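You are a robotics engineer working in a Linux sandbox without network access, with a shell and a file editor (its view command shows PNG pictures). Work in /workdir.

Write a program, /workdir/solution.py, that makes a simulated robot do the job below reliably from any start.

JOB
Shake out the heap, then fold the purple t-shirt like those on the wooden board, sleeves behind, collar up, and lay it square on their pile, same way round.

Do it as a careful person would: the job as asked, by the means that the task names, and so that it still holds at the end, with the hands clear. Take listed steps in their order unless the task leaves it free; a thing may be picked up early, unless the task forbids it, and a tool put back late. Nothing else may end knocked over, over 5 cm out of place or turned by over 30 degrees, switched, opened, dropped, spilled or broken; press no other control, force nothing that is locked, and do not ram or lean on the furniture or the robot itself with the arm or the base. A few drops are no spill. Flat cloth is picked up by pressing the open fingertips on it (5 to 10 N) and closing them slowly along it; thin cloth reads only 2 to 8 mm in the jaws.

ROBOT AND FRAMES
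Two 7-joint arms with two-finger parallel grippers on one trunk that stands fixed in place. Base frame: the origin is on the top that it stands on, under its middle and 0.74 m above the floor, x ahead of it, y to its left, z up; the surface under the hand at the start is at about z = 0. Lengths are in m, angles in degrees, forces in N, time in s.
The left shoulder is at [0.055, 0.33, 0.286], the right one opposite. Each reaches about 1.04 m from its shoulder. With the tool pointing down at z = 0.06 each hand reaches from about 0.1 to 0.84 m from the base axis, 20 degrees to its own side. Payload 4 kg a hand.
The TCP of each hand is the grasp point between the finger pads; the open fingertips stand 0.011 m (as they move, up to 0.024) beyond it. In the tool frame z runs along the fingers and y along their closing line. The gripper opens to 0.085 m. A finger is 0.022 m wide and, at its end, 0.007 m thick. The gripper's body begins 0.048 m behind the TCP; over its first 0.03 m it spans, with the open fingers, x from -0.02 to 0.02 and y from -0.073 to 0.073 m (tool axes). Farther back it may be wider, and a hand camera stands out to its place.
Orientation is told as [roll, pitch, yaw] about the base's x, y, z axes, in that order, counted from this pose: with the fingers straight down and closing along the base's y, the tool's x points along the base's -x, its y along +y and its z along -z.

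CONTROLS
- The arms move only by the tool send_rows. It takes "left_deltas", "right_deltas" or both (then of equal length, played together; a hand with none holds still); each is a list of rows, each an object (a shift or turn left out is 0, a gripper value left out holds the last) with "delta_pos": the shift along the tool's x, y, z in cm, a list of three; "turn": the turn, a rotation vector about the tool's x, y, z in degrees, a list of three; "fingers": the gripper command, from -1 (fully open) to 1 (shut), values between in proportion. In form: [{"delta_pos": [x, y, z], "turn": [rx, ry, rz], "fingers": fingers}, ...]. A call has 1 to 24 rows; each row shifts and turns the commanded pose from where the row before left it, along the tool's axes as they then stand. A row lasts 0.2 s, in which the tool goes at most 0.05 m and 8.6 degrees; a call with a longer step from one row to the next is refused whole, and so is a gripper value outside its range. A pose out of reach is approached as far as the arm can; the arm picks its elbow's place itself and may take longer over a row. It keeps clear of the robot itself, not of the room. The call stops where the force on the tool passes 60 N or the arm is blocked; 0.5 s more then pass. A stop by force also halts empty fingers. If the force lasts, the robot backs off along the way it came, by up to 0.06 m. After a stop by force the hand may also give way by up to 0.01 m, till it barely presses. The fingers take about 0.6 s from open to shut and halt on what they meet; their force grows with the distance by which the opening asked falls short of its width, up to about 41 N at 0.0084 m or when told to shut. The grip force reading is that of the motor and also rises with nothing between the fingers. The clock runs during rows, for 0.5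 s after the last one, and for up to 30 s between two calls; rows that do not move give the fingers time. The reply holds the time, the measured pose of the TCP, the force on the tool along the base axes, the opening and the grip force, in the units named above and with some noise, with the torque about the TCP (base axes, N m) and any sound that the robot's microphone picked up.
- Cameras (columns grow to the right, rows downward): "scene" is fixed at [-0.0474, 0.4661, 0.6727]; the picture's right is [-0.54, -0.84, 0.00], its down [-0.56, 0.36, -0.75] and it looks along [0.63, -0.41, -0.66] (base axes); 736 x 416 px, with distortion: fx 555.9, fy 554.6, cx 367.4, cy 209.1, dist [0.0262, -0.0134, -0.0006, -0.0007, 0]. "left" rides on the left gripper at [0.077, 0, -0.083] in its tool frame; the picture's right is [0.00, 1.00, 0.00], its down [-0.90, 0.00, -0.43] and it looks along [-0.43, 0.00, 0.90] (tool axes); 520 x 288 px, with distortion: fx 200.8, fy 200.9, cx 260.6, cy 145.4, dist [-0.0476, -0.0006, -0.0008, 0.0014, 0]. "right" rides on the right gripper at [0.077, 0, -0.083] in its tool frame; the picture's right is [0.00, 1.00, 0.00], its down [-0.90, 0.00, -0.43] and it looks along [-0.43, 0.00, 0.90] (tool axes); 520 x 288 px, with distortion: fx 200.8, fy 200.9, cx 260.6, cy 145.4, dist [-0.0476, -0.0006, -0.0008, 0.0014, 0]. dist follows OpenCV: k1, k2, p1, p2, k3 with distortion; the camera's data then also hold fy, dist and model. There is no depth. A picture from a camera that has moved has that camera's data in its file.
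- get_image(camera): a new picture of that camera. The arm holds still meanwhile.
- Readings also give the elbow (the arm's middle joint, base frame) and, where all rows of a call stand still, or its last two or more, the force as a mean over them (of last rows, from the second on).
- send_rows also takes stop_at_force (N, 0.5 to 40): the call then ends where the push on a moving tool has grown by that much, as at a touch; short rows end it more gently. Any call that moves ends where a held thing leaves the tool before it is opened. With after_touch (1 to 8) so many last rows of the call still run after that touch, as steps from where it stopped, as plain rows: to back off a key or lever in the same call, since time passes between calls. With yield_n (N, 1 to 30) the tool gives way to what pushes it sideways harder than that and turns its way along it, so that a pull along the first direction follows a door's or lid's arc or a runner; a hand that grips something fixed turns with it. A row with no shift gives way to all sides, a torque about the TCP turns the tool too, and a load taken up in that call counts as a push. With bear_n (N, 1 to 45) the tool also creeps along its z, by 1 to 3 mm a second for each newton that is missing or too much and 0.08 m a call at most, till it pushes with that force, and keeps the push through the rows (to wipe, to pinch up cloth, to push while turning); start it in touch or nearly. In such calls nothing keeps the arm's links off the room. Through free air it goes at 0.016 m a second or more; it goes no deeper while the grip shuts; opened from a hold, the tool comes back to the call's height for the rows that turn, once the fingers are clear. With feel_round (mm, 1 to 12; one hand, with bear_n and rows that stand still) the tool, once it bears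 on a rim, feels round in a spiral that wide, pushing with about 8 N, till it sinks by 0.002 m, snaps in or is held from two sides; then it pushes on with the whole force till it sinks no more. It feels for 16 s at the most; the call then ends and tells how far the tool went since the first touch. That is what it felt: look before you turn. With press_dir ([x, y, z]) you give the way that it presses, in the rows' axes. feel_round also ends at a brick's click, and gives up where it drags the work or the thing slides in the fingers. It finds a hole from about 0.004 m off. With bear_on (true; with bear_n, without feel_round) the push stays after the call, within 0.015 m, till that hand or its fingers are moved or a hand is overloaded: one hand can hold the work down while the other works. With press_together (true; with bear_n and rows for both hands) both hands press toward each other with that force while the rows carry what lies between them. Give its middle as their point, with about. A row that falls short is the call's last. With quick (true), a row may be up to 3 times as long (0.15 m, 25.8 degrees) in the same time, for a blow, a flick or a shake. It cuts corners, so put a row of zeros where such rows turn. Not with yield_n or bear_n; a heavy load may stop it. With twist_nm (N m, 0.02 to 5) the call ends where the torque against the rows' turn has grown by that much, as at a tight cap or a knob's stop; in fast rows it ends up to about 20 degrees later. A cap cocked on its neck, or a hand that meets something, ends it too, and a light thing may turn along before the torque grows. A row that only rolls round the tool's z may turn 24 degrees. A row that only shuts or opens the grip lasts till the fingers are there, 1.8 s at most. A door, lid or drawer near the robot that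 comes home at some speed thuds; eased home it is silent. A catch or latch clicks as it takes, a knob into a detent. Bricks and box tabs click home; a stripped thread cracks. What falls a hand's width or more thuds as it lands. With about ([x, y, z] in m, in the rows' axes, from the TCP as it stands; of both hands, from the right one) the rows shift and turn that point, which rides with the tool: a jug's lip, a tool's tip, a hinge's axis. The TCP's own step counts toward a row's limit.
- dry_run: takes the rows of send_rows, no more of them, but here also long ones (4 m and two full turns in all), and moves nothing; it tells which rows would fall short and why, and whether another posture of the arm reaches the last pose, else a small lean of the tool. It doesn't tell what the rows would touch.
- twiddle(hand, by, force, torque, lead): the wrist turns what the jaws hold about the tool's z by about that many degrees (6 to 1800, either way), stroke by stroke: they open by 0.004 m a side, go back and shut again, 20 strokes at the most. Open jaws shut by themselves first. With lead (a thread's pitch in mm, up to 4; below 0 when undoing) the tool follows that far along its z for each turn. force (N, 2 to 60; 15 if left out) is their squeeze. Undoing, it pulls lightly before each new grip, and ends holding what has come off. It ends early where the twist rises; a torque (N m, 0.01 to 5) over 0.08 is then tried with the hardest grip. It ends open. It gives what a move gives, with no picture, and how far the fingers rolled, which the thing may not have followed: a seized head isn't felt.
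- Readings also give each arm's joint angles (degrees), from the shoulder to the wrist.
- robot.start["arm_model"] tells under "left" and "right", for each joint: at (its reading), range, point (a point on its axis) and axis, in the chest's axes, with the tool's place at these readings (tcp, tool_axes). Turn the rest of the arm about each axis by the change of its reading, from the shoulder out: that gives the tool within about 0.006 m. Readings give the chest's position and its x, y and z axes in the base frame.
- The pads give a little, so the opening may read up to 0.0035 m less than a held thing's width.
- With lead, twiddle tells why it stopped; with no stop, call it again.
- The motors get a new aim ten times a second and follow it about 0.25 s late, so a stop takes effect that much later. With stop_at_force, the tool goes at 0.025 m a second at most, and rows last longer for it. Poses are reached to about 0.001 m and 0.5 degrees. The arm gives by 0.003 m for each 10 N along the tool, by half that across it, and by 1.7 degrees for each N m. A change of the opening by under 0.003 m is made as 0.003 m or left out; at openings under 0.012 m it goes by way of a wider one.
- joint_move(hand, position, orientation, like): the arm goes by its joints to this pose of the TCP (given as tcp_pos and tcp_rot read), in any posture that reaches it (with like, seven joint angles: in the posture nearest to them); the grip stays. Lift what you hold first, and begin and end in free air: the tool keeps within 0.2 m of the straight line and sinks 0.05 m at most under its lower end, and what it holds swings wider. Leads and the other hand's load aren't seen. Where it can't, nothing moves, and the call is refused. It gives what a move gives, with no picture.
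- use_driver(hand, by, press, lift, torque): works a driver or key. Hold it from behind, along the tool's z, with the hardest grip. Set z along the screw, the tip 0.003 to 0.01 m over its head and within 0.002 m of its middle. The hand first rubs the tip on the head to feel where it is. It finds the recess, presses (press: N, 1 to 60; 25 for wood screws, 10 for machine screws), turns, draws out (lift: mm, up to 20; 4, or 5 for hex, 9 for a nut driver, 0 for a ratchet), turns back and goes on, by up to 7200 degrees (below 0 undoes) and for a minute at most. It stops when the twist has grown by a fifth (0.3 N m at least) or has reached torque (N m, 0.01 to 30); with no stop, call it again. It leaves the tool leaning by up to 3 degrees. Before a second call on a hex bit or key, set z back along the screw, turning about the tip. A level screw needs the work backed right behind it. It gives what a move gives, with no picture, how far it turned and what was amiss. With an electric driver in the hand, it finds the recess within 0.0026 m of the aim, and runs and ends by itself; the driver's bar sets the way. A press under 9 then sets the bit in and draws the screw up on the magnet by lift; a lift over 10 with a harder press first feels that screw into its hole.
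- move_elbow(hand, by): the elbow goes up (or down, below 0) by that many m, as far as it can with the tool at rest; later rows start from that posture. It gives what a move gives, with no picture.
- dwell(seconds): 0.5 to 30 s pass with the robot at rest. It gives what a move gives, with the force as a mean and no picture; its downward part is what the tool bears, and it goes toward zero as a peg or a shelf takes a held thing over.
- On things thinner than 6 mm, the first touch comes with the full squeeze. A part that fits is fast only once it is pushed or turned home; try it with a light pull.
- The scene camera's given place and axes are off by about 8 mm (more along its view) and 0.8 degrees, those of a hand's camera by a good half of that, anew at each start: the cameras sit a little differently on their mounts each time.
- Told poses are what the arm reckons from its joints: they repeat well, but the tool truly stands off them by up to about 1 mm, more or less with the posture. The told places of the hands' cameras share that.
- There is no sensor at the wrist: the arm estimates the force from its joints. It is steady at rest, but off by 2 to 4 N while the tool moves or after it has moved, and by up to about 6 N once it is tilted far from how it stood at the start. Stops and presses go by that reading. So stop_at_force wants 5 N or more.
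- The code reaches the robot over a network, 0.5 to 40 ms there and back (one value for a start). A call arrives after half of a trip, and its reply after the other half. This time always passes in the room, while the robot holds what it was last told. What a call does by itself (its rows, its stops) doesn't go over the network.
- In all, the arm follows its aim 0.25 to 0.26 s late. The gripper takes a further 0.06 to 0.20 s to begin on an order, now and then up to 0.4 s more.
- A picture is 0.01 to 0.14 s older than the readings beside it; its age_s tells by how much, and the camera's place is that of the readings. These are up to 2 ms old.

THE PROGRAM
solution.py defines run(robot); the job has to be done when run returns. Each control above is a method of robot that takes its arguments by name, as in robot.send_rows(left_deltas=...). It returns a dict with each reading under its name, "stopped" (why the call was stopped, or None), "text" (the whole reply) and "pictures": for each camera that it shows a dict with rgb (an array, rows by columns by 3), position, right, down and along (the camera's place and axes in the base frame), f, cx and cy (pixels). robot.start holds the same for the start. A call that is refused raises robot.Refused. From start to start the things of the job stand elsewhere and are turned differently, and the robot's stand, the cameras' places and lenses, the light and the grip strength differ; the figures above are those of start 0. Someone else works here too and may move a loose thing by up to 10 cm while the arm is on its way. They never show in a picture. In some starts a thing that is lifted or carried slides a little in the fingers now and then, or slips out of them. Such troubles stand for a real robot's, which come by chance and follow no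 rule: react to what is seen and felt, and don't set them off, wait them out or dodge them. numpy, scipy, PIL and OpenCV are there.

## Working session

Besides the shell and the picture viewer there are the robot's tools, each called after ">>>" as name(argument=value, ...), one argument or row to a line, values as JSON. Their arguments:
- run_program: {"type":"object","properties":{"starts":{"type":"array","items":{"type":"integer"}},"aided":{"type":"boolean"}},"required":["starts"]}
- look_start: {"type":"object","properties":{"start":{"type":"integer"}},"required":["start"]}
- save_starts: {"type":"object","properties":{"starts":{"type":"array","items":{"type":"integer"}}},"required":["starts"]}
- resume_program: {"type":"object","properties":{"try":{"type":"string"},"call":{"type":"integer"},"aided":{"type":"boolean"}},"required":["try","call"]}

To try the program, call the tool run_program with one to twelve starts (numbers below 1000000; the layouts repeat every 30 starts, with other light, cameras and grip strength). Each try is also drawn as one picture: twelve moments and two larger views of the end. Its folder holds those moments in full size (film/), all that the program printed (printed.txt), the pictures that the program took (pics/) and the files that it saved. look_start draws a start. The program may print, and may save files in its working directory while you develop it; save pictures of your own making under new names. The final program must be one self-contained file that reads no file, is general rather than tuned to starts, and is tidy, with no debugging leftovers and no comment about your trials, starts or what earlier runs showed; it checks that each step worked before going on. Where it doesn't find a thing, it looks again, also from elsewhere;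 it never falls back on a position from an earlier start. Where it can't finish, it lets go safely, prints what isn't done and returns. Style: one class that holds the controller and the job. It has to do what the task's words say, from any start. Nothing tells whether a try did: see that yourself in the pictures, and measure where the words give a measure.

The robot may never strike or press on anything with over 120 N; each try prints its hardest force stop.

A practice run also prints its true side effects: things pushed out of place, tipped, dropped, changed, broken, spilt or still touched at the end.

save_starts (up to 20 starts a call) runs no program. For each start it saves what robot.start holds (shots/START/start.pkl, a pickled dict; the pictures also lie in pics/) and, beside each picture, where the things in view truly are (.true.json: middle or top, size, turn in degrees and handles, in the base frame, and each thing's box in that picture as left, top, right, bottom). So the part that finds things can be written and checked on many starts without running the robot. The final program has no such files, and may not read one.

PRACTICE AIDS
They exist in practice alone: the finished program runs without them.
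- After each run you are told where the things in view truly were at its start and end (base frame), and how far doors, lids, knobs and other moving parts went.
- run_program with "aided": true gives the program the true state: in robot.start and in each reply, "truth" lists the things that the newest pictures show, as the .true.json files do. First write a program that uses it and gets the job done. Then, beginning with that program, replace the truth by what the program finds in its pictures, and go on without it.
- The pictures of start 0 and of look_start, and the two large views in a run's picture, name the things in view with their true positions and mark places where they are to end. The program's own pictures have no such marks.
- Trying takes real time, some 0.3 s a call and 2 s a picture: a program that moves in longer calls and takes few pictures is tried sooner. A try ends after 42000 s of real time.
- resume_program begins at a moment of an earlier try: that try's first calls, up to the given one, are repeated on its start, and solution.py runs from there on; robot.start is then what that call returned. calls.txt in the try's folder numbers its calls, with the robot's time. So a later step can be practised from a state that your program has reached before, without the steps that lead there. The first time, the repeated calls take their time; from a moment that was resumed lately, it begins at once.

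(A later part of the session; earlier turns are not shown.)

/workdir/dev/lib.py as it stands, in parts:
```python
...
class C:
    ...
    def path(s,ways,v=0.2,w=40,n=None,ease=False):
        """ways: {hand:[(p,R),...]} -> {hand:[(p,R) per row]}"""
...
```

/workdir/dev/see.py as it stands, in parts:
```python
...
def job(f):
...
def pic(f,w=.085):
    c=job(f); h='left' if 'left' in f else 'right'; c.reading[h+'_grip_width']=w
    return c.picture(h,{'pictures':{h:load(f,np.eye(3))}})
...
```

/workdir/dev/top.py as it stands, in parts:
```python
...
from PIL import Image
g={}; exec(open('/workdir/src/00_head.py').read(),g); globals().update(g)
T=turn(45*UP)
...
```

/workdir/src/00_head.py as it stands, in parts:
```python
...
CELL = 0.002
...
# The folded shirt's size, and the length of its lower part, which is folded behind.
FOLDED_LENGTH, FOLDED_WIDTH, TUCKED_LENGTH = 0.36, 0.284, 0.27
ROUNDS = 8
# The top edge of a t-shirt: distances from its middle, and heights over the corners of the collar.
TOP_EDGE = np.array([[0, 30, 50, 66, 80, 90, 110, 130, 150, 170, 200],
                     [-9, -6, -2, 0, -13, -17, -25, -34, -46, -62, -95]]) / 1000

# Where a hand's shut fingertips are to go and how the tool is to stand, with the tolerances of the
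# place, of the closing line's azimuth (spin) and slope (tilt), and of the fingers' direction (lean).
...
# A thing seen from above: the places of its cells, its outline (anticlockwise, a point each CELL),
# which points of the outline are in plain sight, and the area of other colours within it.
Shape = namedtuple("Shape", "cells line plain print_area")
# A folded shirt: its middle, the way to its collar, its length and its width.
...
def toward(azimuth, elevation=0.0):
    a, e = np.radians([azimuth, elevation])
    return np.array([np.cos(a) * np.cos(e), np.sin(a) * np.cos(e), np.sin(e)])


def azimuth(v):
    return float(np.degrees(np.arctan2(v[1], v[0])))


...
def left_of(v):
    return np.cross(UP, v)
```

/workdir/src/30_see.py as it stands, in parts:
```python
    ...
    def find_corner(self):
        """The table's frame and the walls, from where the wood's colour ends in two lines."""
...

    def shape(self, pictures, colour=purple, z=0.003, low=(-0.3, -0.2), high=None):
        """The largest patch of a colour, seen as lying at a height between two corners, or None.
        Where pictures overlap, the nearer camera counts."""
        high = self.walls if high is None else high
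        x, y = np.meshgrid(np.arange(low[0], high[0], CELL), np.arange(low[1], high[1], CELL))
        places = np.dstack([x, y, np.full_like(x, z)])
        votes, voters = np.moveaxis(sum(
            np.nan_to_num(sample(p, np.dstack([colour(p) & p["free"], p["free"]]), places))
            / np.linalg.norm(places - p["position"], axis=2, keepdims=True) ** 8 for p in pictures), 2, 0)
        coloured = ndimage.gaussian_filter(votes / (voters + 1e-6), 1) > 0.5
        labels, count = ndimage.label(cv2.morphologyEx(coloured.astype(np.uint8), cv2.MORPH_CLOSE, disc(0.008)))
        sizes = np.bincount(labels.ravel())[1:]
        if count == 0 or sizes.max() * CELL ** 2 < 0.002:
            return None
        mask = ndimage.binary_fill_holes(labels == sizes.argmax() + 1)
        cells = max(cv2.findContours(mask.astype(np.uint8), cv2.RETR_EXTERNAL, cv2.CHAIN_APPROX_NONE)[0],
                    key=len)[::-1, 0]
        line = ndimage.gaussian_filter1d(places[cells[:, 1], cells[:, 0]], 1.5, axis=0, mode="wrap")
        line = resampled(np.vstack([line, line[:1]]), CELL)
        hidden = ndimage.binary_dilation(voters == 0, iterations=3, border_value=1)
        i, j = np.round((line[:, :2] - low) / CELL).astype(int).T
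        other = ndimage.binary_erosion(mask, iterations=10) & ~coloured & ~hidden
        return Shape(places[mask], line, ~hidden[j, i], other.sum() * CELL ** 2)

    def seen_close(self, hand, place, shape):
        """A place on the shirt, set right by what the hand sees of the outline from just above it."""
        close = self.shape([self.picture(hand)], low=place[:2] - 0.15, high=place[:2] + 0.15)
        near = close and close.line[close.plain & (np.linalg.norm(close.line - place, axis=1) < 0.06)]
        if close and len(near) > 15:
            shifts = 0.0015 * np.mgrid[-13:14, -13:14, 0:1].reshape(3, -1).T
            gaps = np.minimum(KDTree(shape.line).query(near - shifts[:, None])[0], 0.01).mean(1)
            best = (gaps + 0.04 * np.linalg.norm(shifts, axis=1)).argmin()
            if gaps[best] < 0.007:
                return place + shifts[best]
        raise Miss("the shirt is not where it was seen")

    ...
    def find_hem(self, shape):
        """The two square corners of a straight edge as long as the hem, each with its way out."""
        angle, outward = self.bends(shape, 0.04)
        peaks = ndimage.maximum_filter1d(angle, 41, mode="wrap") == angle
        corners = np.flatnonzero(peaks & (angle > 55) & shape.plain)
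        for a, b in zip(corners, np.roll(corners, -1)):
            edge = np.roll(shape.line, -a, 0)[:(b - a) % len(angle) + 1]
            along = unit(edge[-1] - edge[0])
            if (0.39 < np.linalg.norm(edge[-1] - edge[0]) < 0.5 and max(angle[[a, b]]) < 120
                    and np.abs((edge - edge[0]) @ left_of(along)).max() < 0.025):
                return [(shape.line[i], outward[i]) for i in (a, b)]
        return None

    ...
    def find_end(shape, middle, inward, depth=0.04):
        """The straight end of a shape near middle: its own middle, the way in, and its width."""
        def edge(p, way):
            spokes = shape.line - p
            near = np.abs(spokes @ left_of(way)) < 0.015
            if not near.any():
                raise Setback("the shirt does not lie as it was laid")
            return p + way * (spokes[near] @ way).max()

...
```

```bash
cd /workdir && cat src/40_job.py; cat dev/j.py dev/dbg.py dev/e14.py dev/b.sh dev/f.sh
```

```text
    # ---------------------------------------------------------------- handling

    def bay(self, ahead, left, z):
        """A place told along and across the corner's bisector, kept clear of the walls."""
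        left += np.clip(0.45 * (self.walls[1] - self.walls[0]), -0.05, 0.04)
        return np.minimum(ahead * toward(45) + left * toward(135) + z * UP, [*self.walls - 0.08, z])

    def lane(self, x, z):
        """A place on the line along the left wall on which the shirt is folded."""
        return np.array([x, min(self.walls[1] - 0.285, 0.31), z])

    @staticmethod
    def holding(p, line, shift=0.02, slack=60.0, lean=0.0, lean_to=45.0):
        """The goal of a hand that holds cloth whose plane has the azimuth line."""
        return Goal(np.array(p, float), down(line, lean, lean_to), shift, slack, slack, slack, p[2])

    def spread(self, ahead, span, z, shift=0.012):
        """The goals of both hands as they hold the shirt up across the corner."""
        lean = np.interp(z, [0.3, 0.7], [0, 50])
        return {hand: self.holding(self.bay(ahead, side * span / 2, z), 135, shift, 45, lean)
                for hand, side in zip(HANDS, (1, -1))}

    def along_lane(self, span, path):
        """The stages that take an edge, held across the lane, through places (x, z, tolerance)."""
        return [{hand: self.holding(self.lane(x, z) + side * span / 2 * Y, 90, shift, 30 + 30 * z, 70 * z, 0)
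                 for hand, side in zip(HANDS, (1, -1))} for x, z, shift in path]

    @staticmethod
    def viewing(place, target, picture_up):
        pose = looking(place, np.array(target, float), toward(picture_up))
        return Goal(*pose, 0.03, 25, 12, 8, 0.0, True)

    def survey(self):
        """The shirt as each hand's camera sees it from above the corner, the plainer view first."""
        self.go({"left": self.viewing((0.14, 0.30, 0.55), (0.2, 0.27, 0), -5),
                 "right": self.viewing((0.29, 0.07, 0.55), (0.26, 0.15, 0), 95)},
                openings=dict.fromkeys(HANDS, FULL_OPENING))
        shapes = [shape for hand in HANDS if (shape := self.shape(self.picture(hand)))]
        if not shapes:
            raise Setback("the shirt is not in the corner")
        return sorted(shapes, key=lambda shape: -shape.plain.mean())

    def take(self, spots, then, opening=0.05, spin=10.0):
        """Pinch the cloth at spots (for each hand a place and the azimuth of the pinched ridge),
        with the route planned on through the stages that follow."""
        waiting = {hand: self.keep(hand) for hand in self.holders}
        stages = [{**waiting, **{hand: Goal(p + rise * UP, down(ridge), 0.001, spin, 1, 30, 0.0, free)
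                                 for hand, (p, ridge) in spots.items()}}
                  for rise, free in ((0.09, True), (0.02, False))]
        self.plan(stages + then, tuple(spots))
        self.play(2, openings=dict.fromkeys(spots, opening))
        self.pinch({hand: p[2] for hand, (p, _) in spots.items()}, opening)
        if not all(self.holds(hand) for hand in spots):
            self.draw_back(spots)
            raise Miss("a pinch caught no cloth")
        self.holders |= set(spots)

    @staticmethod
    def insist(step, *arguments):
        """Do a step; where it misses, it looks and tries again."""
        for _ in range(2):
            try:
                return step(*arguments)
            except Miss as miss:
                print("Trying again:", miss)
        return step(*arguments)

    @staticmethod
    def by_side(spots):
        """Two spots dealt out to the hands."""
        return dict(zip(HANDS, sorted(spots, key=lambda spot: spot[0] @ toward(-60))))

    # ---------------------------------------------------------------- shaking out

    def hang_by_tip(self, way):
        """Lift the shirt by a tip, shake it, and draw it so that its lowest end trails on the table."""
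        tip, way = self.find_tip(self.survey()[0], way)
        lift = [self.holding((0.2, 0.28, 0.4), azimuth(way), 0.05, 90),
                self.holding((0.14, 0.3, 0.87), 105, 0.015, 60, 80, 105)]
        drag = [self.holding(p, 105, 0.015, 60, lean, 100) for p, lean in (
            ((0.05, 0.33, 0.81), 75), ((0.2, 0.28, 0.73), 65), ((0.33, 0.21, 0.65), 60),
            ((0.41, 0.16, 0.58), 55))]
        self.take({"right": (at(tip - 0.015 * way, 0), azimuth(way))},
                  [{"right": goal} for goal in lift + drag], opening=0.06)
        self.play(2)
        self.shake(["right"], 0.04 * toward(105) + 0.015 * UP, 3)
        self.play(speed=0.22, ease=0.4)

    def spread_by_end(self, way, depth, lay):
        """Take the trailing end with the left hand, shake the shirt out between both hands and lay it."""
        self.go({"left": self.viewing((0.1, 0.28, 0.45), (0.12, 0.26, 0), -5), "right": self.keep("right")},
                openings={"left": FULL_OPENING})
        shape = self.shape(self.picture("left"))
        if shape is None:
            raise Setback("no end of the shirt trails on the table")
        tip, way = self.find_tip(shape, way)
        lift = [self.spread(0.26, 0.54, 0.4, 0.04), self.spread(0.21, 0.6, depth + 0.08),
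                self.spread(0.15, 0.6, depth + 0.02)]
        self.take({"left": (at(tip - 0.014 * way, 0), azimuth(way))}, lift + lay, spin=20)
        self.play(2)
        self.shake(HANDS, 0.035 * toward(45) + 0.015 * UP, 2)
        self.play(speed=0.22, ease=0.4)

    def shake_out(self, way):
        """From a heap to the shirt laid down by both sleeves, its hem in the open.

        Hung by a sleeve, the far corner of the hem is lowest; hung by these two, the other sleeve.
        """
        self.insist(self.hang_by_tip, way)
        wall_x, side = self.walls[0], min(self.walls[1] - 0.08, 0.5)
        self.insist(self.spread_by_end, toward(155), 0.56, [
            {"left": self.holding((x, side, z), line, 0.02, 60, 30, line - 90),
             "right": self.holding((right_x, side - span, right_z), line, 0.03, 60, 30, line - 90)}
            for x, z, right_x, span, right_z, line in ((0.08, 0.5, 0.38, 0.42, 0.52, 125),
                                                       (0.25, 0.37, 0.41, 0.45, 0.44, 110),
                                                       (wall_x - 0.12, 0.16, 0.42, 0.42, 0.36, 95))])
        self.let_go(["left"])
        self.insist(self.spread_by_end, toward(190), 0.58,
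                    [self.spread(ahead, 0.6, z) for ahead, z in ((0.25, 0.53), (0.36, 0.44), (0.45, 0.26), (0.46, 0.1))])
        self.let_go(HANDS)

    # ---------------------------------------------------------------- folding

    def fold_hem_up(self):
        """Hang the shirt by its hem, lay it face down and turn the lower part back over it."""
        corners = next(filter(None, map(self.find_hem, self.survey())), None)
        if corners is None:
            raise Setback("the hem does not lie open")
        spots = self.by_side([(at(p - 0.02 * way, 0), azimuth(way) + 90) for p, way in corners])
        span = np.linalg.norm(spots["left"][0] - spots["right"][0])
        fold, held = self.walls[0] - 0.09, TUCKED_LENGTH - 0.02
        lay = self.along_lane(span, [
            (0.23, 0.73, 0.02), (0.18, 0.62, 0.015), (0.25, 0.5, 0.01), (fold + 0.035, held + 0.013, 0.002),
            (fold - 0.34 * held, 0.74 * held, 0.003), (fold - 0.75 * held, 0.42 * held, 0.005)])
        self.take(spots, [self.spread(0.26, 0.9 * span, 0.4, 0.04)] + lay, spin=20)
        self.play(2)
        self.shake(HANDS, 0.035 * X + 0.015 * UP, 2)
        self.play(3, speed=0.2, ease=0.4)
        self.play(speed=0.16, ease=0.4)
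        self.let_go(HANDS)

    def turn_face_up(self):
        """Hang the half-folded shirt by its fold and lay it with its front on top."""
        middle, inward, width = self.find_end(self.survey()[0], self.lane(self.walls[0] - 0.15, 0), -X)
        if not 0.42 < width < 0.51 or inward @ X > -0.95:
            raise Setback("the half fold does not lie straight")
        span, wall = width - 0.032, self.walls[0]
        spots = self.by_side([(middle + 0.012 * inward + side * span / 2 * left_of(inward), azimuth(inward) + 90)
                              for side in (1, -1)])
        self.take(spots, self.along_lane(span + 0.003, [
            (wall - 0.17, 0.2, 0.01), (wall - 0.19, 0.46, 0.01), (wall - 0.04, 0.39, 0.005),
            (wall - 0.09, 0.32, 0.003), (wall - 0.33, 0.08, 0.003), (wall - 0.4, 0.02, 0.003)]), spin=5)
        self.play(2)
        self.shake(HANDS, 0.02 * X + 0.01 * UP, 2)
        self.play(speed=0.17, ease=0.4)
        self.draw_back(HANDS, -0.006 * X)

    def view_pile(self, middle):
        self.go({"right": self.viewing(at(middle + 0.06 * X - 0.06 * Y, 0.5), middle, 200)},
                openings={"right": FULL_OPENING})
        return self.picture("right")

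    def find_pile(self):
        """The top shirt of the pile, looked at till all of its outline is in sight."""
        middle = np.array([-0.04, self.walls[1] - 0.96, 0])
        for step in (-0.1 * Y, 0.15 * X, -0.2 * X, 0.2 * Y):
            shape = self.shape(self.view_pile(middle), pink, PILE_TOP, (-0.45, -0.95), (0.35, -0.03))
            if shape is None:
                middle = middle + step
                continue
            pile = self.measure_packet(shape)
            if shape.plain.mean() > 0.95 and pile.width > 0.25 and pile.length > 0.32:
                return pile
            middle = pile.middle + 0.3 * step
        raise Setback("the pile is not in plain sight")

    def carry(self, start, pile, span):
        """The stages that take the lifted ridge from start, over the mast, and lay it on the pile.

        The arms stand on both sides of the mast, so the right hand has to pass over its top. The lay
        goes across the pile and back, which folds the second side under.
        """
        def ridge(middle, line, shift, slack, leans):
            return {hand: Goal(middle + side * span / 2 * toward(line), down(line, lean, line + 90),
                               shift, slack, slack, slack, min(0.5, middle[2]), False, beyond)
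                    for hand, side, lean, beyond in zip(HANDS, (-1, 1), leans, (0.025, 0.11))}

        line, across = azimuth(pile.up), left_of(pile.up)
        end = pile.middle - 0.045 * pile.up + (FOLDED_WIDTH / 2 - 0.029) * across
        above = end - 0.08 * across - 0.03 * pile.up + 0.53 * UP
        over = [(start + (0, -0.07, 0.25), 0, 0.01, 25, (0, 0)), (start + (0, -0.09, 0.55), 0, 0.03, 60, (-20, 20)),
                ((0.1, 0.14, 0.66), 30, 0.05, 120, (-45, 60)), ((-0.1, 0.07, 0.86), 45, 0.04, 120, (-75, 85)),
                ((-0.21, -0.01, 0.96), 53, 0.03, 120, (-95, 95)), ((-0.29, -0.09, 0.98), 50, 0.02, 120, (-100, 100)),
                ((-0.36, -0.17, 0.94), 46, 0.02, 120, (-100, 100)), ((-0.35, -0.26, 0.85), 42, 0.03, 120, (-95, 95)),
                ((above + (-0.35, -0.28, 0.82)) / 2, 20 + line / 2, 0.05, 120, (-75, 60)),
                (above, line + 8, 0.035, 80, (-60, 0))]
        lay = [(end + back * across + z * UP, line, shift, slack, (-slack, 0)) for back, z, shift, slack in (
            (-0.075, 0.485, 0.008, 60), (-0.18, 0.38, 0.003, 55), (-0.295, 0.27, 0.002, 55),
            (-0.17, 0.19, 0.002, 45), (-0.06, 0.1, 0.002, 30), (0, 0.02, 0.0015, 20))]
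        return [ridge(*stage) for stage in over + lay]

    def fold_onto_pile(self, pile):
        """Lift the shirt along one side's fold line, so that this side hangs behind, and lay it."""
        shapes = self.survey()
        middle, up, width = self.find_end(shapes[0], self.lane(self.walls[0] - 0.35, 0), X)
        spots = {hand: (middle + along * up + FOLDED_WIDTH / 2 * left_of(up), azimuth(up))
                 for hand, along in zip(HANDS, (0.025, TUCKED_LENGTH - 0.02))}
        ends = [p for p, _ in spots.values()]
        self.take(spots, self.carry(np.mean(ends, 0), pile, np.linalg.norm(ends[1] - ends[0]) - 0.002), spin=5)
        self.play(2, speed=0.18, ease=0.4)
        self.play(8, speed=0.18, spin=40, ease=0.6)
        self.play(3, speed=0.15, ease=0.4)
        self.play(speed=0.15, ease=0.4)
        self.draw_back(HANDS, 0.02 * left_of(pile.up))
class Job(Dev):
    def survey(s):
        r=super().survey(); s.snap(); return r
    def snap(s):
        if not FAKE: s.picture('scene')
    def shake(s,*a,**k):
        super().shake(*a,**k); s.snap()
    def take(s,spots,*a,**k):
        print('TAKE',{h:(p.round(3).tolist(),round(r)) for h,(p,r) in spots.items()}); super().take(spots,*a,**k)
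    def plan(s,*a,**k):
        super().plan(*a,**k)
        if _os.environ.get('V'):
            for i in np.cumsum(s.route[2])-1: print('     ',s.route[0][i].round().astype(int))
    def play(s,*a,**k):
        super().play(*a,**k)
        if not FAKE and s.holders:
            if s.aim['left'][0][1]<-.1: s.picture('left'); s.picture('right')
            elif k.get('ease'): s.snap()
    def find_end(s,*a):
        r=super().find_end(*a); print('END',r[0],azimuth(r[1]),r[2]); return r
    def find_pile(s):
        r=super().find_pile(); print('PILE',r.middle,azimuth(r.up),r.length,r.width); return r
if FAKE:
    class Job(Job):
        def holds(s,h): return True
        def shape(s,*a): return Shape(None,None,None,np.ones(3),None)
        def find_tip(s,sh,way=None):
            if way is None: return s.to_table@s.robot.truth[0]['own_corners'][2],toward(-10)
            return (V(.09,.31,0),toward(155)) if way[1]>0 else (V(.08,s.lane(0,0)[1]+.05,0),toward(190))
        def find_hem(s,sh): return [(s.bay(.15,k*.235,0),toward(225-45*k)) for k in (1,-1)]
        def find_end(s,sh,m,i): return s.lane(s.walls[0]-(.09 if i[0]<0 else .412),0),i,.47
        def measure_packet(s,sh):
            L=layout(s.robot); pc,pa=pile_of(L) if L in _PILES else (V(-.05,s.walls[1]-.96,.047),0)
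            return Packet(pc,toward(pa),.35,.28)


# ---- dev harness
FAKE=bool(__import__('os').environ.get('FAKE'))
import time as _time, json as _json, pickle as _pickle
np.set_printoptions(precision=3,suppress=True,linewidth=200)
_ARM={'arm_model': {'left': {'at': [-94.68, -24.51, -62.26, 112.91, -21.89, 79.83, -141.24], 'range': [[-175.0, 175.0], [-126.0, 126.0], [-175.0, 175.0], [2.0, 145.0], [-175.0, 175.0], [-117.0, 117.0], [-175.0, 175.0]], 'point': [[0.06, 0.33, -0.1283], [0.0546, 0.3296, 0.0], [0.0554, 0.2421, 0.1915], [0.0659, 0.1502, 0.3806], [0.2293, 0.2738, 0.3415], [0.3107, 0.339, 0.3228], [0.3108, 0.3389, 0.1553]], 'axis': [[0.0, 0.0, -1.0], [-0.9967, -0.0816, 0.0], [0.0338, -0.4134, 0.9099], [-0.5297, 0.7646, 0.3671], [0.7675, 0.6163, -0.1763], [-0.6261, 0.7798, 0.0002], [0.0001, 0.0003, -1.0]], 'slides': [False, False, False, False, False, False, False], 'tcp': [0.3108, 0.3389, 0.0133], 'tool_axes': [[-1.0, -0.0001, -0.0001], [-0.0001, 1.0, 0.0003], [0.0001, 0.0003, -1.0]]}, 'right': {'at': [51.75, 26.92, 0.88, 74.52, -0.41, 78.53, 129.1], 'range': [[-175.0, 175.0], [-126.0, 126.0], [-175.0, 175.0], [2.0, 145.0], [-175.0, 175.0], [-117.0, 117.0], [-175.0, 175.0]], 'point': [[0.06, -0.33, -0.1283], [0.0642, -0.3333, 0.0], [0.1282, -0.2625, 0.1876], [0.1822, -0.1837, 0.3752], [0.3061, -0.0211, 0.3338], [0.3715, 0.0595, 0.3127], [0.3714, 0.0597, 0.1453]], 'axis': [[0.0, 0.0, 1.0], [-0.7853, 0.6191, 0.0], [-0.2803, -0.3556, -0.8916], [-0.7768, 0.6297, -0.0069], [-0.6183, -0.7605, 0.1984], [-0.7759, 0.6308, 0.0001], [-0.0002, -0.0004, 1.0]], 'slides': [False, False, False, False, False, False, False], 'tcp': [0.3714, 0.0598, 0.0032], 'tool_axes': [[-1.0, 0.0003, -0.0002], [0.0003, 1.0, 0.0004], [0.0002, 0.0004, -1.0]]}}, 'chest axes': [[1.0, -0.0002, 0.0],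 [0.0002, 1.0, 0.0], [0.0, 0.0, 1.0]], 'chest position': [0.0, -0.0, 0.286]}
class Rob:
    def __init__(s,r,n0=0):
        s.r=r; s.Refused=r.Refused; s.start=dict(r.start); s.n=n0; s.t0=_time.time(); s.job=None; s.truth=r.start.get('truth'); s.quiet=False
        if 'arm_model' not in s.start or s.start['time_s']>0: s.start.update(_ARM)
    def __getattr__(s,name):
        def f(**kw):
            L=getattr(s.r,name)(**kw); s.n+=1; j=s.job; T=j.to_table if j else np.eye(3)
            if name=='get_image':
                s.truth=L.get('truth') or s.truth; msg=''
                for t in L.get('truth') or []:
                    if 'own_corners' in t: msg=f"own {(np.array(t['own_corners'])@T.T).round(3).tolist()} neck {(T@t['neck']).round(3)} open {t['lies_open']}"
                print(f"#{s.n} pic {kw['camera']}",msg); return L
            hs=[h for h in HANDS if h+'_deltas' in kw or kw.get('hand')==h]
            ex=' '.join(l for l in L['text'].split('\n') if 'reach' in l or 'sound' in l or 'heard' in l)
            if not s.quiet or ex or L['stopped']: print(f"#{s.n} t{L['time_s']} rt{_time.time()-s.t0:.0f} {name[:4]}",*[f"{h[0]}{T@L[h+'_tcp_pos']} q{np.round(L[h+'_joint angles']).astype(int).tolist()} Fz{L[h+'_wrist_force'][2]} w{L[h+'_grip_width']}" for h in hs],L['stopped'] or '',ex)
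            return L
        return f
class Dev(ShirtFolder):
    def __init__(s,robot,walls=None,n0=0):
        s.fixed=walls; r=Rob(robot,n0); super().__init__(r); r.job=s
    def find_corner(s):
        if s.fixed is not None: return turn(45*UP),np.array(s.fixed)
        T,w=super().find_corner(); print('walls',w,azimuth(T[:,0])); return T,w
    def plan(s,*a,**k):
        t=_time.process_time(); s.tried=[]
        try: return super().plan(*a,**k)
        finally:
            b=min(s.tried,key=lambda r:(max(r[0],.6),r[1])); s.flaws=b[2]
            print('  plan flaw %.2f cost %.0f tries %d'%(b[0],b[1],len(s.tried)),f'in {_time.process_time()-t:.1f}s',why(s) if b[0]>.75 else '')
    def path_terms(s,Q,t):
        r=super().path_terms(Q,t); s.stash=r[1][0],r[0][0]; return r
    def sim(s,h,q,poses):
        q=q[None]
        for p,R in poses:
            for _ in range(2):
                tip,tool,_,J=s.forward(h,q); e=np.hstack([p-tip,np.radians(turn_of(R@tool.transpose(0,2,1)))])
                q=q+np.degrees(np.linalg.pinv(J[0].T)@e[0])
        return q[0]
    def send(s,rows,*a,**k):
        pred={}
        for h,r in rows.items():
            kn=[s.aim[h]]+list(r); pred[h]=s.sim(h,s.joints(h),[(a_[0]+(b[0]-a_[0])*t,turn(turn_of(b[1]@a_[1].T)*t)@a_[1]) for a_,b in zip(kn,kn[1:]) for t in (.25,.5,.75,1)])
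        ok=super().send(rows,*a,**k)
        for h in rows:
            d=s.joints(h)-pred[h]
            if np.abs(d).max()>3: print('  ctrl off',h,d.round())
        return ok
    def refine(s,Q,t,slip=12.):
        r=super().refine(Q,t,slip)
        if slip<12: print('  mended %.2f'%r[2])
        else: s.tried.append((r[2],r[1],s.stash))
        return r
    def true(s):
        t=[t for t in s.robot.truth if 'own_corners' in t][0]
        return np.array(t['own_corners'])@s.to_table.T,s.to_table@t['neck'],s.to_table@t['centre']
V=lambda *a:np.array(a,float)

import sys as _sys, traceback as _tb, os as _os
def run(robot):
    if not _os.environ.get('FAKE'): _sys.stdout=open('log.txt','w',buffering=1)
    try: exp(robot)
    except Exception as e:
        print(''.join(_tb.format_exception(e)[-4:])); _sys.__stdout__.write('ERR %r\n'%e)
_LAY={0.311:0,0.3567:1,0.2557:2,0.2924:3,0.2492:4,0.3289:5,0.4042:6,0.307:7,0.2041:8,0.2354:9,0.2643:10,0.2322:11,0.3621:12,0.2457:13,0.2537:14,0.2822:15,0.2154:16,0.2437:17,0.3123:18,0.2339:19}
def layout(robot): return _LAY[min(_LAY,key=lambda k:abs(k-robot.start['left_tcp_pos'][0]))]
_PILES={0:(-.323,-.239,-115),1:(-.23,-.138,-120),2:(-.381,-.341,-141),5:(-.264,-.25,-141),6:(-.229,-.127,-124),7:(-.307,-.239,-128),8:(-.381,-.271,-125),9:(-.398,-.305,-144),10:(-.334,-.318,-122),17:(-.392,-.324,-134),3:(-.413,-.376,-136)}
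def pile_of(L):
    x,y,a=_PILES[L]; return turn(45*UP)@V(x,y,.047),a+135.
def why(c):
    fl,fa=c.flaws; k=fl[2:].argmax()+2; n=(fa.shape[1]-70)//2
    names=['p']*3+['R']*6+['rwall']*19+['lwall']*19+['post']*19+['table']*18+['self']*10+['lim']*7+['nat']*2+['q6']+['floor']*19+['up']+['sing']*3+['q4']
    names=['L'+x for x in names]+['R'+x for x in names]+['arms']*19+['col']*30+['brush']*20+['span','slope','Ltwy','Ltwz','Rtwy','Rtwz']
    o=np.argsort(-np.abs(fa[k]))[:4]; return f'knot {k//3}/{len(fl)//3} '+' '.join(f'{names[i]}{i-names.index(names[i])}:{fa[k,i]:.1f}' for i in o)
def exp(robot):
    c=Job(robot); print('STEP shake'); c.shake_out(None); print('STEP hem'); c.insist(c.fold_hem_up); print('STEP turn'); c.insist(c.turn_face_up)
    print('STEP pile'); pile=c.find_pile(); print('STEP carry'); c.insist(c.fold_onto_pile,pile); print('STEP look'); c.go({'left':Goal(V(-.35,0,.45),down(0),.05,90,40,40,0.,True)}); c.view_pile(pile.middle)
#!/bin/bash
# b.sh            -> final solution ; b.sh dev/eN.py -> dev build
cd /workdir
if [ $# -eq 0 ]; then cat src/*.py > solution.py; else cat src/[0-8]*.py dev/dbg.py "$@" > solution.py; fi
python3 -c "import ast;ast.parse(open('solution.py').read())"
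#!/bin/bash
# f.sh L... : fake-run solution.py, summary (flaw/cost of each plan; cheap plans hidden)
export OMP_NUM_THREADS=1 OPENBLAS_NUM_THREADS=1; cd /workdir
one(){ echo "L$1 $(python3 dev/fake.py $1 2>&1 | awk '/^STEP/{printf " |%s",$2} /plan flaw/{if($5>45||$3>.5){printf " %s/%s",$3,$5; if($7>1)printf "x%s",$7; if(NF>9)printf " [%s %s %s]",$11,$12,$13}} /mended/{if($2>.8)printf " m%s",$2} /^(ERR|NOTE)/{printf " %s",$0}' | cut -c1-420)"; }
export -f one; printf '%s\n' "$@" | xargs -P2 -I{} bash -c 'one {}'
```

```bash
cd /workdir && cat dev/see.py dev/pl.py dev/fake.py; ls runs | tail -20; ls runs/019_start0 runs/019_start0/pics | head -80
```

```text
# see.py png[+png]... : draw outline + features (calibrated, fused) -> pics/t.png
import sys,os; sys.path.insert(0,'/workdir/dev')
from top import *
import glob,pickle,types
src=''.join(open(f).read() for f in sorted(glob.glob('/workdir/src/[0-8]*.py'))); exec(src,g); globals().update(g)
WALLS={0:(.495,.585),7:(.495,.585),11:(.495,.585),18:(.495,.585),1:(.495,.685),6:(.495,.685),12:(.495,.685),5:(.545,.635),10:(.545,.535),15:(.545,.535),14:(.545,.485)}
for k in (2,3,4,13): WALLS[k]=(.545,.435)
for k in (8,9,16,17,19): WALLS[k]=(.495,.485)
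_J={}
def job(f):
    n=int([x for x in f.split('/') if 'start' in x or x.isdigit()][0].split('start')[-1]); d=os.path.dirname(f)
    if d not in _J:
        c=_J[d]=ShirtFolder.__new__(ShirtFolder); c.to_table=np.eye(3); pics={h:load(f'{d}/000_{h}.png',np.eye(3)) for h in HANDS}
        c.robot=types.SimpleNamespace(start={'pictures':pics}); c.reading={h+'_grip_width':.085 for h in HANDS}
        def pose(h):
            p=pics[h]; R=frame(p['along'],-p['down'])@frame(CAMERA_ALONG,CAMERA_UP).T; return p['position']-R@CAMERA_PLACE,R
        c.pose=pose; c.mount_errors={h:c.mount_error(h) for h in HANDS}
        if n%30 in WALLS: c.walls=np.array(WALLS[n%30])
        else: c.walls=c.find_corner()[1]
        c.to_table=T
    return _J[d]
def pic(f,w=.085):
    c=job(f); h='left' if 'left' in f else 'right'; c.reading[h+'_grip_width']=w
    return c.picture(h,{'pictures':{h:load(f,np.eye(3))}})
if __name__=='__main__':
    kw=dict(x=(-.15,.56),y=(-.2,.6),res=.002); kw.update(eval('dict(%s)'%os.environ.get('K',''))); n=int(os.environ.get('C',4)); ims=[]
    fs=sys.argv[1:]; k=int(os.environ.get('F',1)); w=float(os.environ.get('W',.085))
    for i in range(0,len(fs),k):
        f=fs[i]; c=job(f); ps=[pic(x,w) for x in fs[i:i+k]]; im=top(ps[0],**kw)
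        s=c.shape(ps) if 'z' not in kw else c.shape(ps,purple,kw['z'],(-.45,-.95),(.35,-.03))
        px=lambda q:(int((q[0]-kw['x'][0])/kw['res']),int((kw['y'][1]-q[1])/kw['res']))
        txt=f.split('/')[-3][4:].replace('start','s')+' '+f.split('/')[-1][:-4]
        if s:
            for q,ok in zip(s.line[::3],s.plain[::3]): cv2.circle(im,px(q),0,(0,255,0) if ok else (255,0,0))
            for q,o in c.find_hem(s) or []: cv2.line(im,px(q),px(q+o*.03),(255,0,0),2)
            e,m,u=c.find_collar(s); txt+=' e%.1f a%.0f p%.0f'%(e*1000,azimuth(u),s.print_area*1e4)
            if e<.006:
                for sg in (1,-1): cv2.polylines(im,[np.array([px(m+sg*x*left_of(u)+y*u) for x,y in TOP_EDGE.T])],False,(255,255,0))
        cv2.putText(im,txt,(30,im.shape[0]-6),0,.45,(255,255,255)); ims.append(im)
    ims+=[ims[0]*0]*(-len(ims)%min(n,len(ims)))
    Image.fromarray(np.vstack([np.hstack(ims[i:i+n]) for i in range(0,len(ims),n)])).save('/workdir/pics/t.png')
# pl.py RUN START... : list picture files with their step, e.g. used as $(python3 dev/pl.py 019 0 -s hem -c left -n 0)
import sys,glob,re,argparse
a=argparse.ArgumentParser(); a.add_argument('run'); a.add_argument('starts',nargs='+'); a.add_argument('-p',nargs='*',default=[])
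a=a.parse_args()
for s in a.starts:
    d=f'runs/{a.run}_start{s}'; files=[f for f in sorted(glob.glob(d+'/pics/*.png')) if '/000_' not in f]; step=''; rows=[]
    for l in open(d+'/log.txt'):
        if l.startswith('STEP'): step=l.split()[1]
        m=re.match(r'#\d+ pic (\w+)',l)
        if m and files: rows.append((step,m[1],files.pop(0)))
    if not a.p: print(s,' '.join(f"{st}:{f.split('/')[-1][:-4]}" for st,c,f in rows))
    for p in a.p:
        st,c,n=p.split(':'); r=[f for x,y,f in rows if x==st and y.startswith(c)]
        try: print(r[int(n)])
        except IndexError: pass
# kinematics-only stand-in to check motion plans
import sys,pickle; sys.path.insert(0,'/workdir/dev')
from lib import *
class Fake:
    class Refused(Exception): pass
    def __init__(s,i=0,q=None):
        s.start=pickle.load(open(f'/workdir/shots/{i}/start.pkl','rb')); s.L=dict(s.start); s.arm={h:Arm(h) for h in HANDS}
        s.start['truth']=json.load(open(f'/workdir/shots/{i}/pics/000_left.true.json'))['things']
        if q:
            for h in q: s.set(h,np.array(q[h],float))
            s.start.update(s.L)
        s.cmd={h:(np.array(s.L[h+'_tcp_pos']),Rm(*s.L[h+'_tcp_rot'])) for h in HANDS}
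    def set(s,h,q):
        t,R,_,_=s.arm[h].fk(q); s.L[h+'_tcp_pos']=list(t); s.L[h+'_tcp_rot']=list(rpy(R)); s.L[h+'_joint angles']=list(q)
    def send_rows(s,left_deltas=None,right_deltas=None,**kw):
        s.L=dict(s.L); s.L['text']=''
        for h,rows in (('left',left_deltas),('right',right_deltas)):
            if not rows: continue
            p,R=s.cmd[h]; q=s.L[h+'_joint angles']
            for r in rows:
                k=3 if kw.get('quick') else 1
                assert np.linalg.norm(r['delta_pos'])<=5*k and np.linalg.norm(r['turn'])<=8.6*k,r
                p=p+R@np.array(r['delta_pos'])/100; R=R@Rot.from_rotvec(np.radians(r['turn'])).as_matrix()
                q,ok=s.arm[h].ik(p,R,q)
                if not ok: s.L['text']='out of reach'; p,R=s.arm[h].fk(q)[:2]; break
            s.cmd[h]=(p,R); s.set(h,q)
        s.L['time_s']=round(s.L['time_s']+.5+.2*len(left_deltas or right_deltas),1)
        return s.L
    def joint_move(s,hand,position,orientation,like=None):
        q,ok=s.arm[hand].ik(np.array(position),Rm(*orientation),like,200)
        s.L=dict(s.L); s.set(hand,q); s.cmd[hand]=s.arm[hand].fk(q)[:2]; return s.L
    def move_elbow(s,**k): return s.L
    def dwell(s,seconds): return s.L
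    def get_image(s,camera): return s.start
if __name__=='__main__':
    import os; os.environ['FAKE']='1'
    g={}; exec(open('/workdir/solution.py').read(),g); g['run'](Fake(int(sys.argv[1]),eval(sys.argv[2]) if len(sys.argv)>2 else None))
014_start6
014_start8
014_start9
015_start5
016_start5
017_start1
018_start0
018_start1
018_start3
018_start5
018_start8
018_start9
019_start0
019_start1
019_start10
019_start2
019_start3
019_start5
019_start8
019_start9
runs/019_start0:
calls.txt
film
film.png
log.txt
pics
printed.txt
solution.py

runs/019_start0/pics:
000_left.json
000_left.png
000_right.json
000_right.png
000_scene.json
000_scene.png
002_left.json
002_left.png
003_right.json
003_right.png
004_scene.json
004_scene.png
011_scene.json
011_scene.png
013_scene.json
013_scene.png
015_left.json
015_left.png
022_scene.json
022_scene.png
025_scene.json
025_scene.png
028_left.json
028_left.png
035_scene.json
035_scene.png
037_scene.json
037_scene.png
040_left.json
040_left.png
041_right.json
041_right.png
042_scene.json
042_scene.png
049_scene.json
049_scene.png
051_scene.json
051_scene.png
053_scene.json
053_scene.png
057_left.json
057_left.png
058_right.json
058_right.png
059_scene.json
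059_scene.png
066_scene.json
066_scene.png
070_scene.json
070_scene.png
075_right.json
075_right.png
077_left.json
077_left.png
078_right.json
078_right.png
079_scene.json
079_scene.png
084_scene.json
084_scene.png
089_left.json
089_left.png
090_right.json
090_right.png
093_left.json
093_left.png
094_right.json
094_right.png
096_left.json
096_left.png
```

View /workdir/start0/pics/000_scene.png

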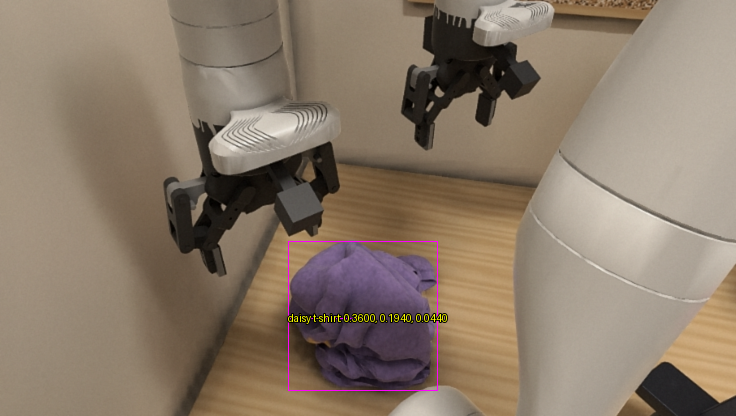

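```bash
cd /workdir && python3 dev/pl.py 019 0 1 5; F=2 C=3 K="x=(0,.56),y=(-.05,.6),res=.00125" python3 dev/see.py $(for s in 0 1 5; do python3 dev/pl.py 019 $s -p carry:left:0 carry:right:0; done)
```

```text
0 shake:002_left shake:003_right shake:004_scene shake:011_scene shake:013_scene shake:015_left shake:022_scene shake:025_scene shake:028_left shake:035_scene shake:037_scene hem:040_left hem:041_right hem:042_scene hem:049_scene hem:051_scene hem:053_scene turn:057_left turn:058_right turn:059_scene turn:066_scene turn:070_scene pile:075_right carry:077_left carry:078_right carry:079_scene carry:084_scene carry:089_left carry:090_right carry:093_left carry:094_right carry:096_left carry:097_right look:103_right
1 shake:002_left shake:003_right shake:004_scene shake:011_scene shake:013_scene shake:015_left shake:022_scene shake:024_scene shake:027_left shake:034_scene shake:036_scene hem:039_left hem:040_right hem:041_scene hem:048_scene hem:050_scene hem:052_scene turn:055_left turn:056_right turn:058_scene turn:065_scene turn:069_scene pile:074_right carry:076_left carry:077_right carry:078_scene carry:083_scene carry:088_left carry:089_right carry:091_left carry:092_right carry:095_left carry:096_right look:101_right
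5 shake:002_left shake:003_right shake:004_scene shake:011_scene shake:013_scene shake:015_left shake:022_scene shake:026_scene shake:029_left shake:036_scene shake:038_scene hem:041_left hem:042_right hem:043_scene hem:050_scene hem:052_scene hem:054_scene turn:058_left turn:059_right turn:060_scene turn:066_scene turn:070_scene pile:075_right carry:077_left carry:078_right carry:079_scene carry:084_scene carry:089_left carry:090_right carry:093_left carry:094_right carry:096_left carry:097_right look:103_right
```

View /workdir/pics/t.png

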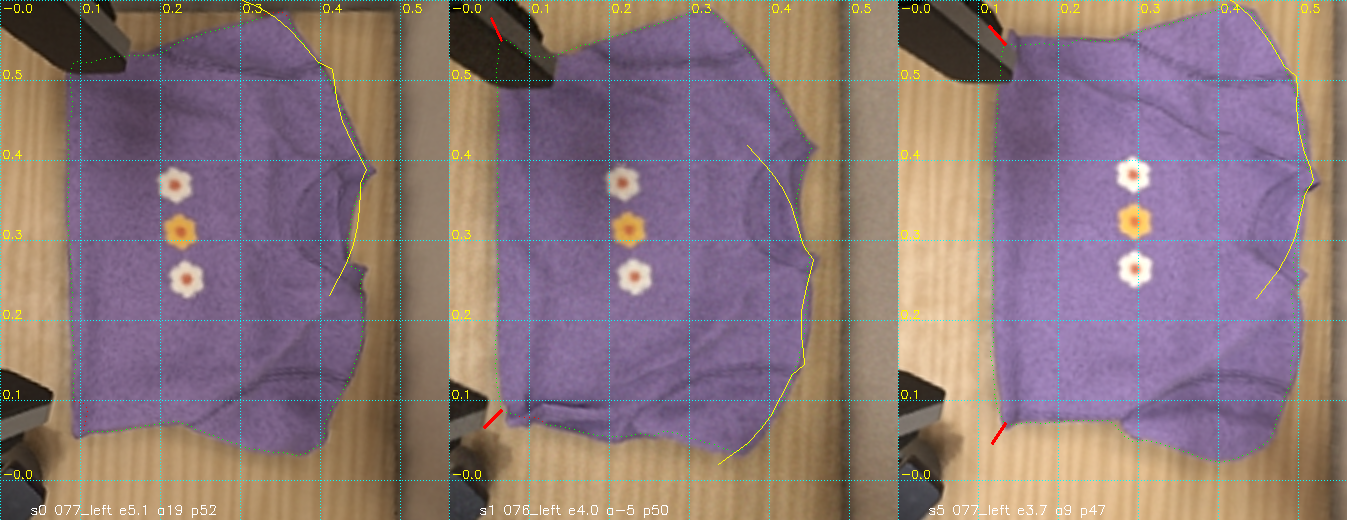

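```bash
cd /workdir && python3 - <<'EOF'
import re
p='src/00_head.py'; s=open(p).read()
a=s.index("# The top edge of a t-shirt"); b=s.index("# Where a hand's shut")
s=s[:a]+"\n"+s[b:]
s=s.replace("""# which points of the outline are in plain sight, and the area of other colours within it.
Shape = namedtuple("Shape", "cells line plain print_area")""","""# which points of the outline are in plain sight, and the cells of other colours within it.
Shape = namedtuple("Shape", "cells line plain marks")""")
s=s.replace("FOLDED_LENGTH, FOLDED_WIDTH, TUCKED_LENGTH = 0.36, 0.284, 0.27","FOLDED_LENGTH, FOLDED_WIDTH, TUCKED_LENGTH = 0.362, 0.284, 0.265")
s=s.replace("ROUNDS = 8\n","""ROUNDS = 8
# The corners of the table's working space (up to the walls) and of its side with the pile.
WORK_SIDE, PILE_SIDE = ((-0.3, -0.2), (0.9, 0.9)), ((-0.45, -0.95), (0.35, -0.03))
""")
open(p,'w').write(s)
p='src/30_see.py'; s=open(p).read()
s=s.replace('''def shape(self, pictures, colour=purple, z=0.003, low=(-0.3, -0.2), high=None):
        """The largest patch of a colour, seen as lying at a height between two corners, or None.
        Where pictures overlap, the nearer camera counts."""
        high = self.walls if high is None else high
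''','''def shape(self, pictures, colour=purple, z=0.003, area=WORK_SIDE):
        """The largest patch of a colour, seen as lying at a height within an area, or None.
        Where pictures overlap, the nearer camera counts."""
        low, high = area[0], np.minimum(area[1], self.walls)
''')
s=s.replace("return Shape(places[mask], line, ~hidden[j, i], other.sum() * CELL ** 2)","return Shape(places[mask], line, ~hidden[j, i], places[other])")
s=s.replace("low=place[:2] - 0.15, high=place[:2] + 0.15)","area=(place[:2] - 0.15, place[:2] + 0.15))")
a=s.index("    @staticmethod\n    def find_collar"); b=s.index("    def find_tip")
s=s[:a]+'''    @staticmethod
    def find_print(shape, up):
        """The middle of the print across the shirt's chest and its way up (near to up), or None."""
        if len(shape.marks) * CELL ** 2 < 0.003:
            return None
        across = np.linalg.eigh(np.cov(shape.marks.T))[1][:, -1]
        return shape.marks.mean(0), left_of(across) * np.sign(left_of(across) @ up)

'''+s[b:]
s=s.replace('''                    and np.abs((edge - edge[0]) @ left_of(along)).max() < 0.025):''','''                    and np.abs((edge - edge[0]) @ left_of(along)).max() < 0.025
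                    and along @ toward(-45) > 0.5):''')
s=s.replace('''"""The two square corners of a straight edge as long as the hem, each with its way out."""''','''"""The square corners, each with its way out, of a near straight edge as long as the hem."""''')
open(p,'w').write(s)
EOF
cat > /tmp/a.py <<'EOF'
import sys; sys.path.insert(0,'/workdir/dev')
from see import *
import subprocess
for s in (0,1,5):
    fs=subprocess.check_output(f'python3 dev/pl.py 019 {s} -p carry:left:0 carry:right:0',shell=True,text=True).split()
    c=job(fs[0]); sh=c.shape([pic(f) for f in fs]); m,u,w=c.find_end(sh,np.array([.13,.3,0]),X); p,pu=c.find_print(sh,u)
    print(s,m,azimuth(u),w,'print',p,azimuth(pu),'along',(p-m)@u,'across',(p-m)@left_of(u),'top',((sh.line-p)@pu).max(),'L',((sh.line-m)@u).max())
for s in (0,1,2,3,5,8,9,10):
    fs=subprocess.check_output(f'python3 dev/pl.py 019 {s} -p hem:left:0 hem:right:0',shell=True,text=True).split()
    if fs:
        c=job(fs[0]); sh=c.shape([pic(f) for f in fs]); print(s,c.find_hem(sh), c.find_corner()[1] if 0 else '')
EOF
python3 /tmp/a.py
```

```text
0 [0.0891462  0.29305862 0.        ] 1.1484518940015065 0.4679448865464555 print [0.22610252 0.30863045 0.003     ] 7.621830095430476 along 0.13724092191505347 across 0.01282370020739988 top 0.24458541832815894 L 0.37504309303488587
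1 [0.05932727 0.30748372 0.        ] -0.48281258049005815 0.46050791165536054 print [0.22310757 0.31439044 0.003     ] 7.651782526931149 along 0.1637162818301831 across 0.00828657511379325 top 0.24154380116224236 L 0.3928875518158802
5 [0.11938983 0.30852771 0.        ] -1.2178479523092296 0.47725775993956093 print [0.29403207 0.32099409 0.003     ] 0.8459071669628684 along 0.17433782849794138 across 0.016175385617708725 top 0.22552752988401487 L 0.39784337128451946
0 None 
1 [(array([-0.05497114,  0.31390797,  0.003     ]), array([-0.993157  , -0.11678688,  0.        ])), (array([0.308     , 0.02315158, 0.003     ]), array([ 0.11054496, -0.99387112, -0.        ]))] 
2 [(array([0.00315996, 0.24319925, 0.003     ]), array([-0.99393873, -0.10993547,  0.        ])), (array([ 0.33999557, -0.05380308,  0.003     ]), array([ 0.12194104, -0.99253735, -0.        ]))] 
3 None 
5 [(array([-0.02170681,  0.40269073,  0.003     ]), array([-0.9932697 ,  0.11582448, -0.        ])), (array([0.31604517, 0.07708322, 0.003     ]), array([ 0.00936138, -0.99995618, -0.        ]))] 
8 None 
9 [(array([-0.02313415,  0.43264703,  0.003     ]), array([-0.98931389,  0.14580135, -0.        ])), (array([0.27269967, 0.0497575 , 0.003     ]), array([-0.07267931, -0.99735536,  0.        ]))] 
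10 None 
```

View /workdir/runs/019_start0/film.png

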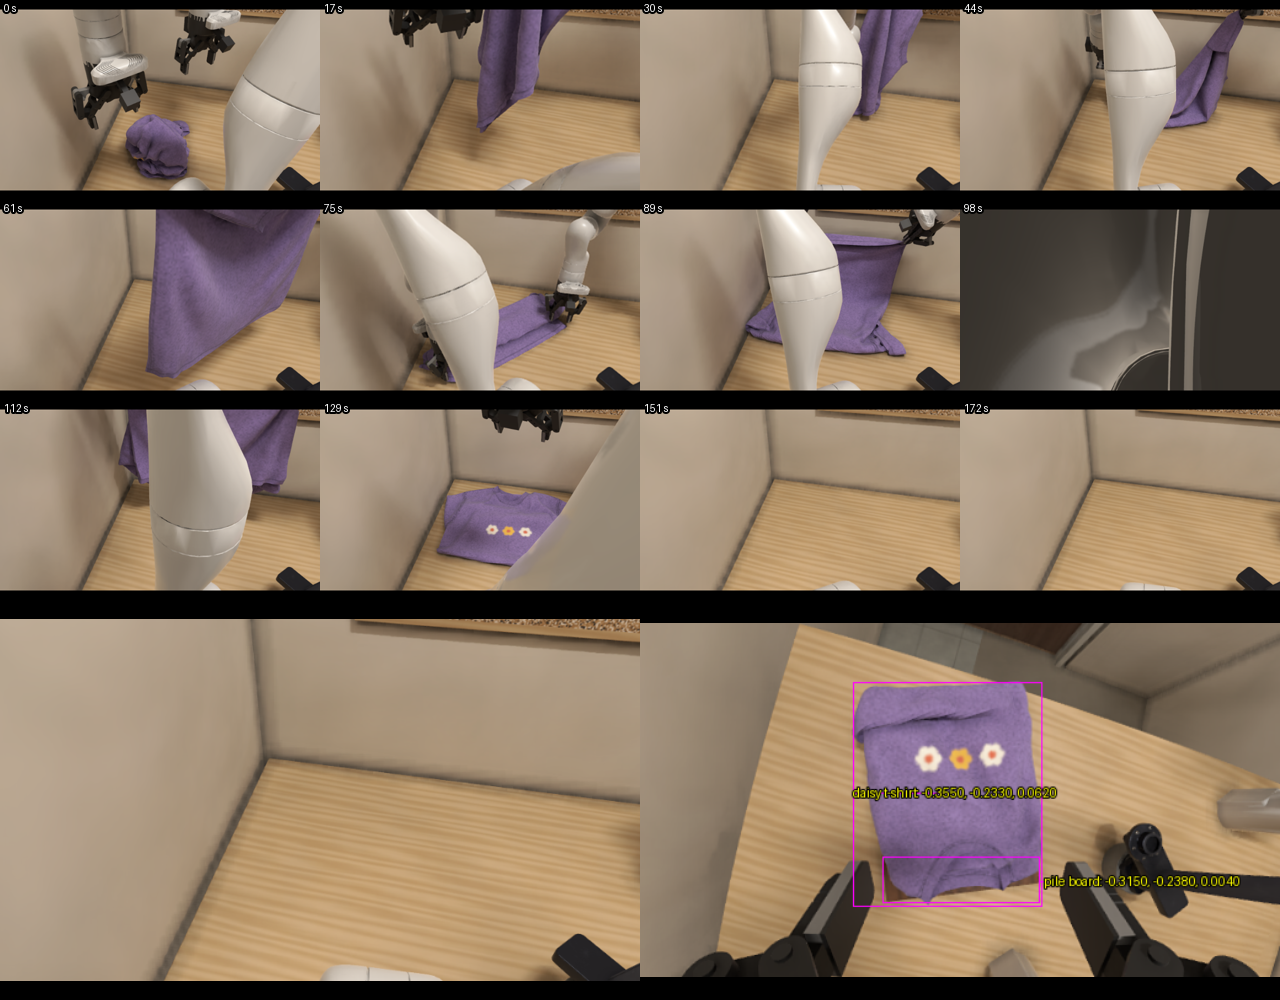

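```bash
cd /workdir && python3 - <<'EOF'
p='dev/see.py'; s=open(p).read()
a=s.index("            e,m,u=c.find_collar"); b=s.index("        cv2.putText")
s=s[:a]+"""            r=c.find_print(s,X)
            if r: cv2.line(im,px(r[0]-.15*r[1]),px(r[0]+.24*r[1]),(255,255,0)); txt+=' a%.1f'%azimuth(r[1])
"""+s[b:]
s=s.replace("c.shape(ps,purple,kw['z'],(-.45,-.95),(.35,-.03))","c.shape(ps,purple,kw['z'],PILE_SIDE)")
open(p,'w').write(s)
EOF
F=2 C=4 python3 dev/see.py $(for s in 0 1 2 3 5 8 9 10; do python3 dev/pl.py 019 $s -p hem:left:0 hem:right:0; done)
```

```text
(no output)
```

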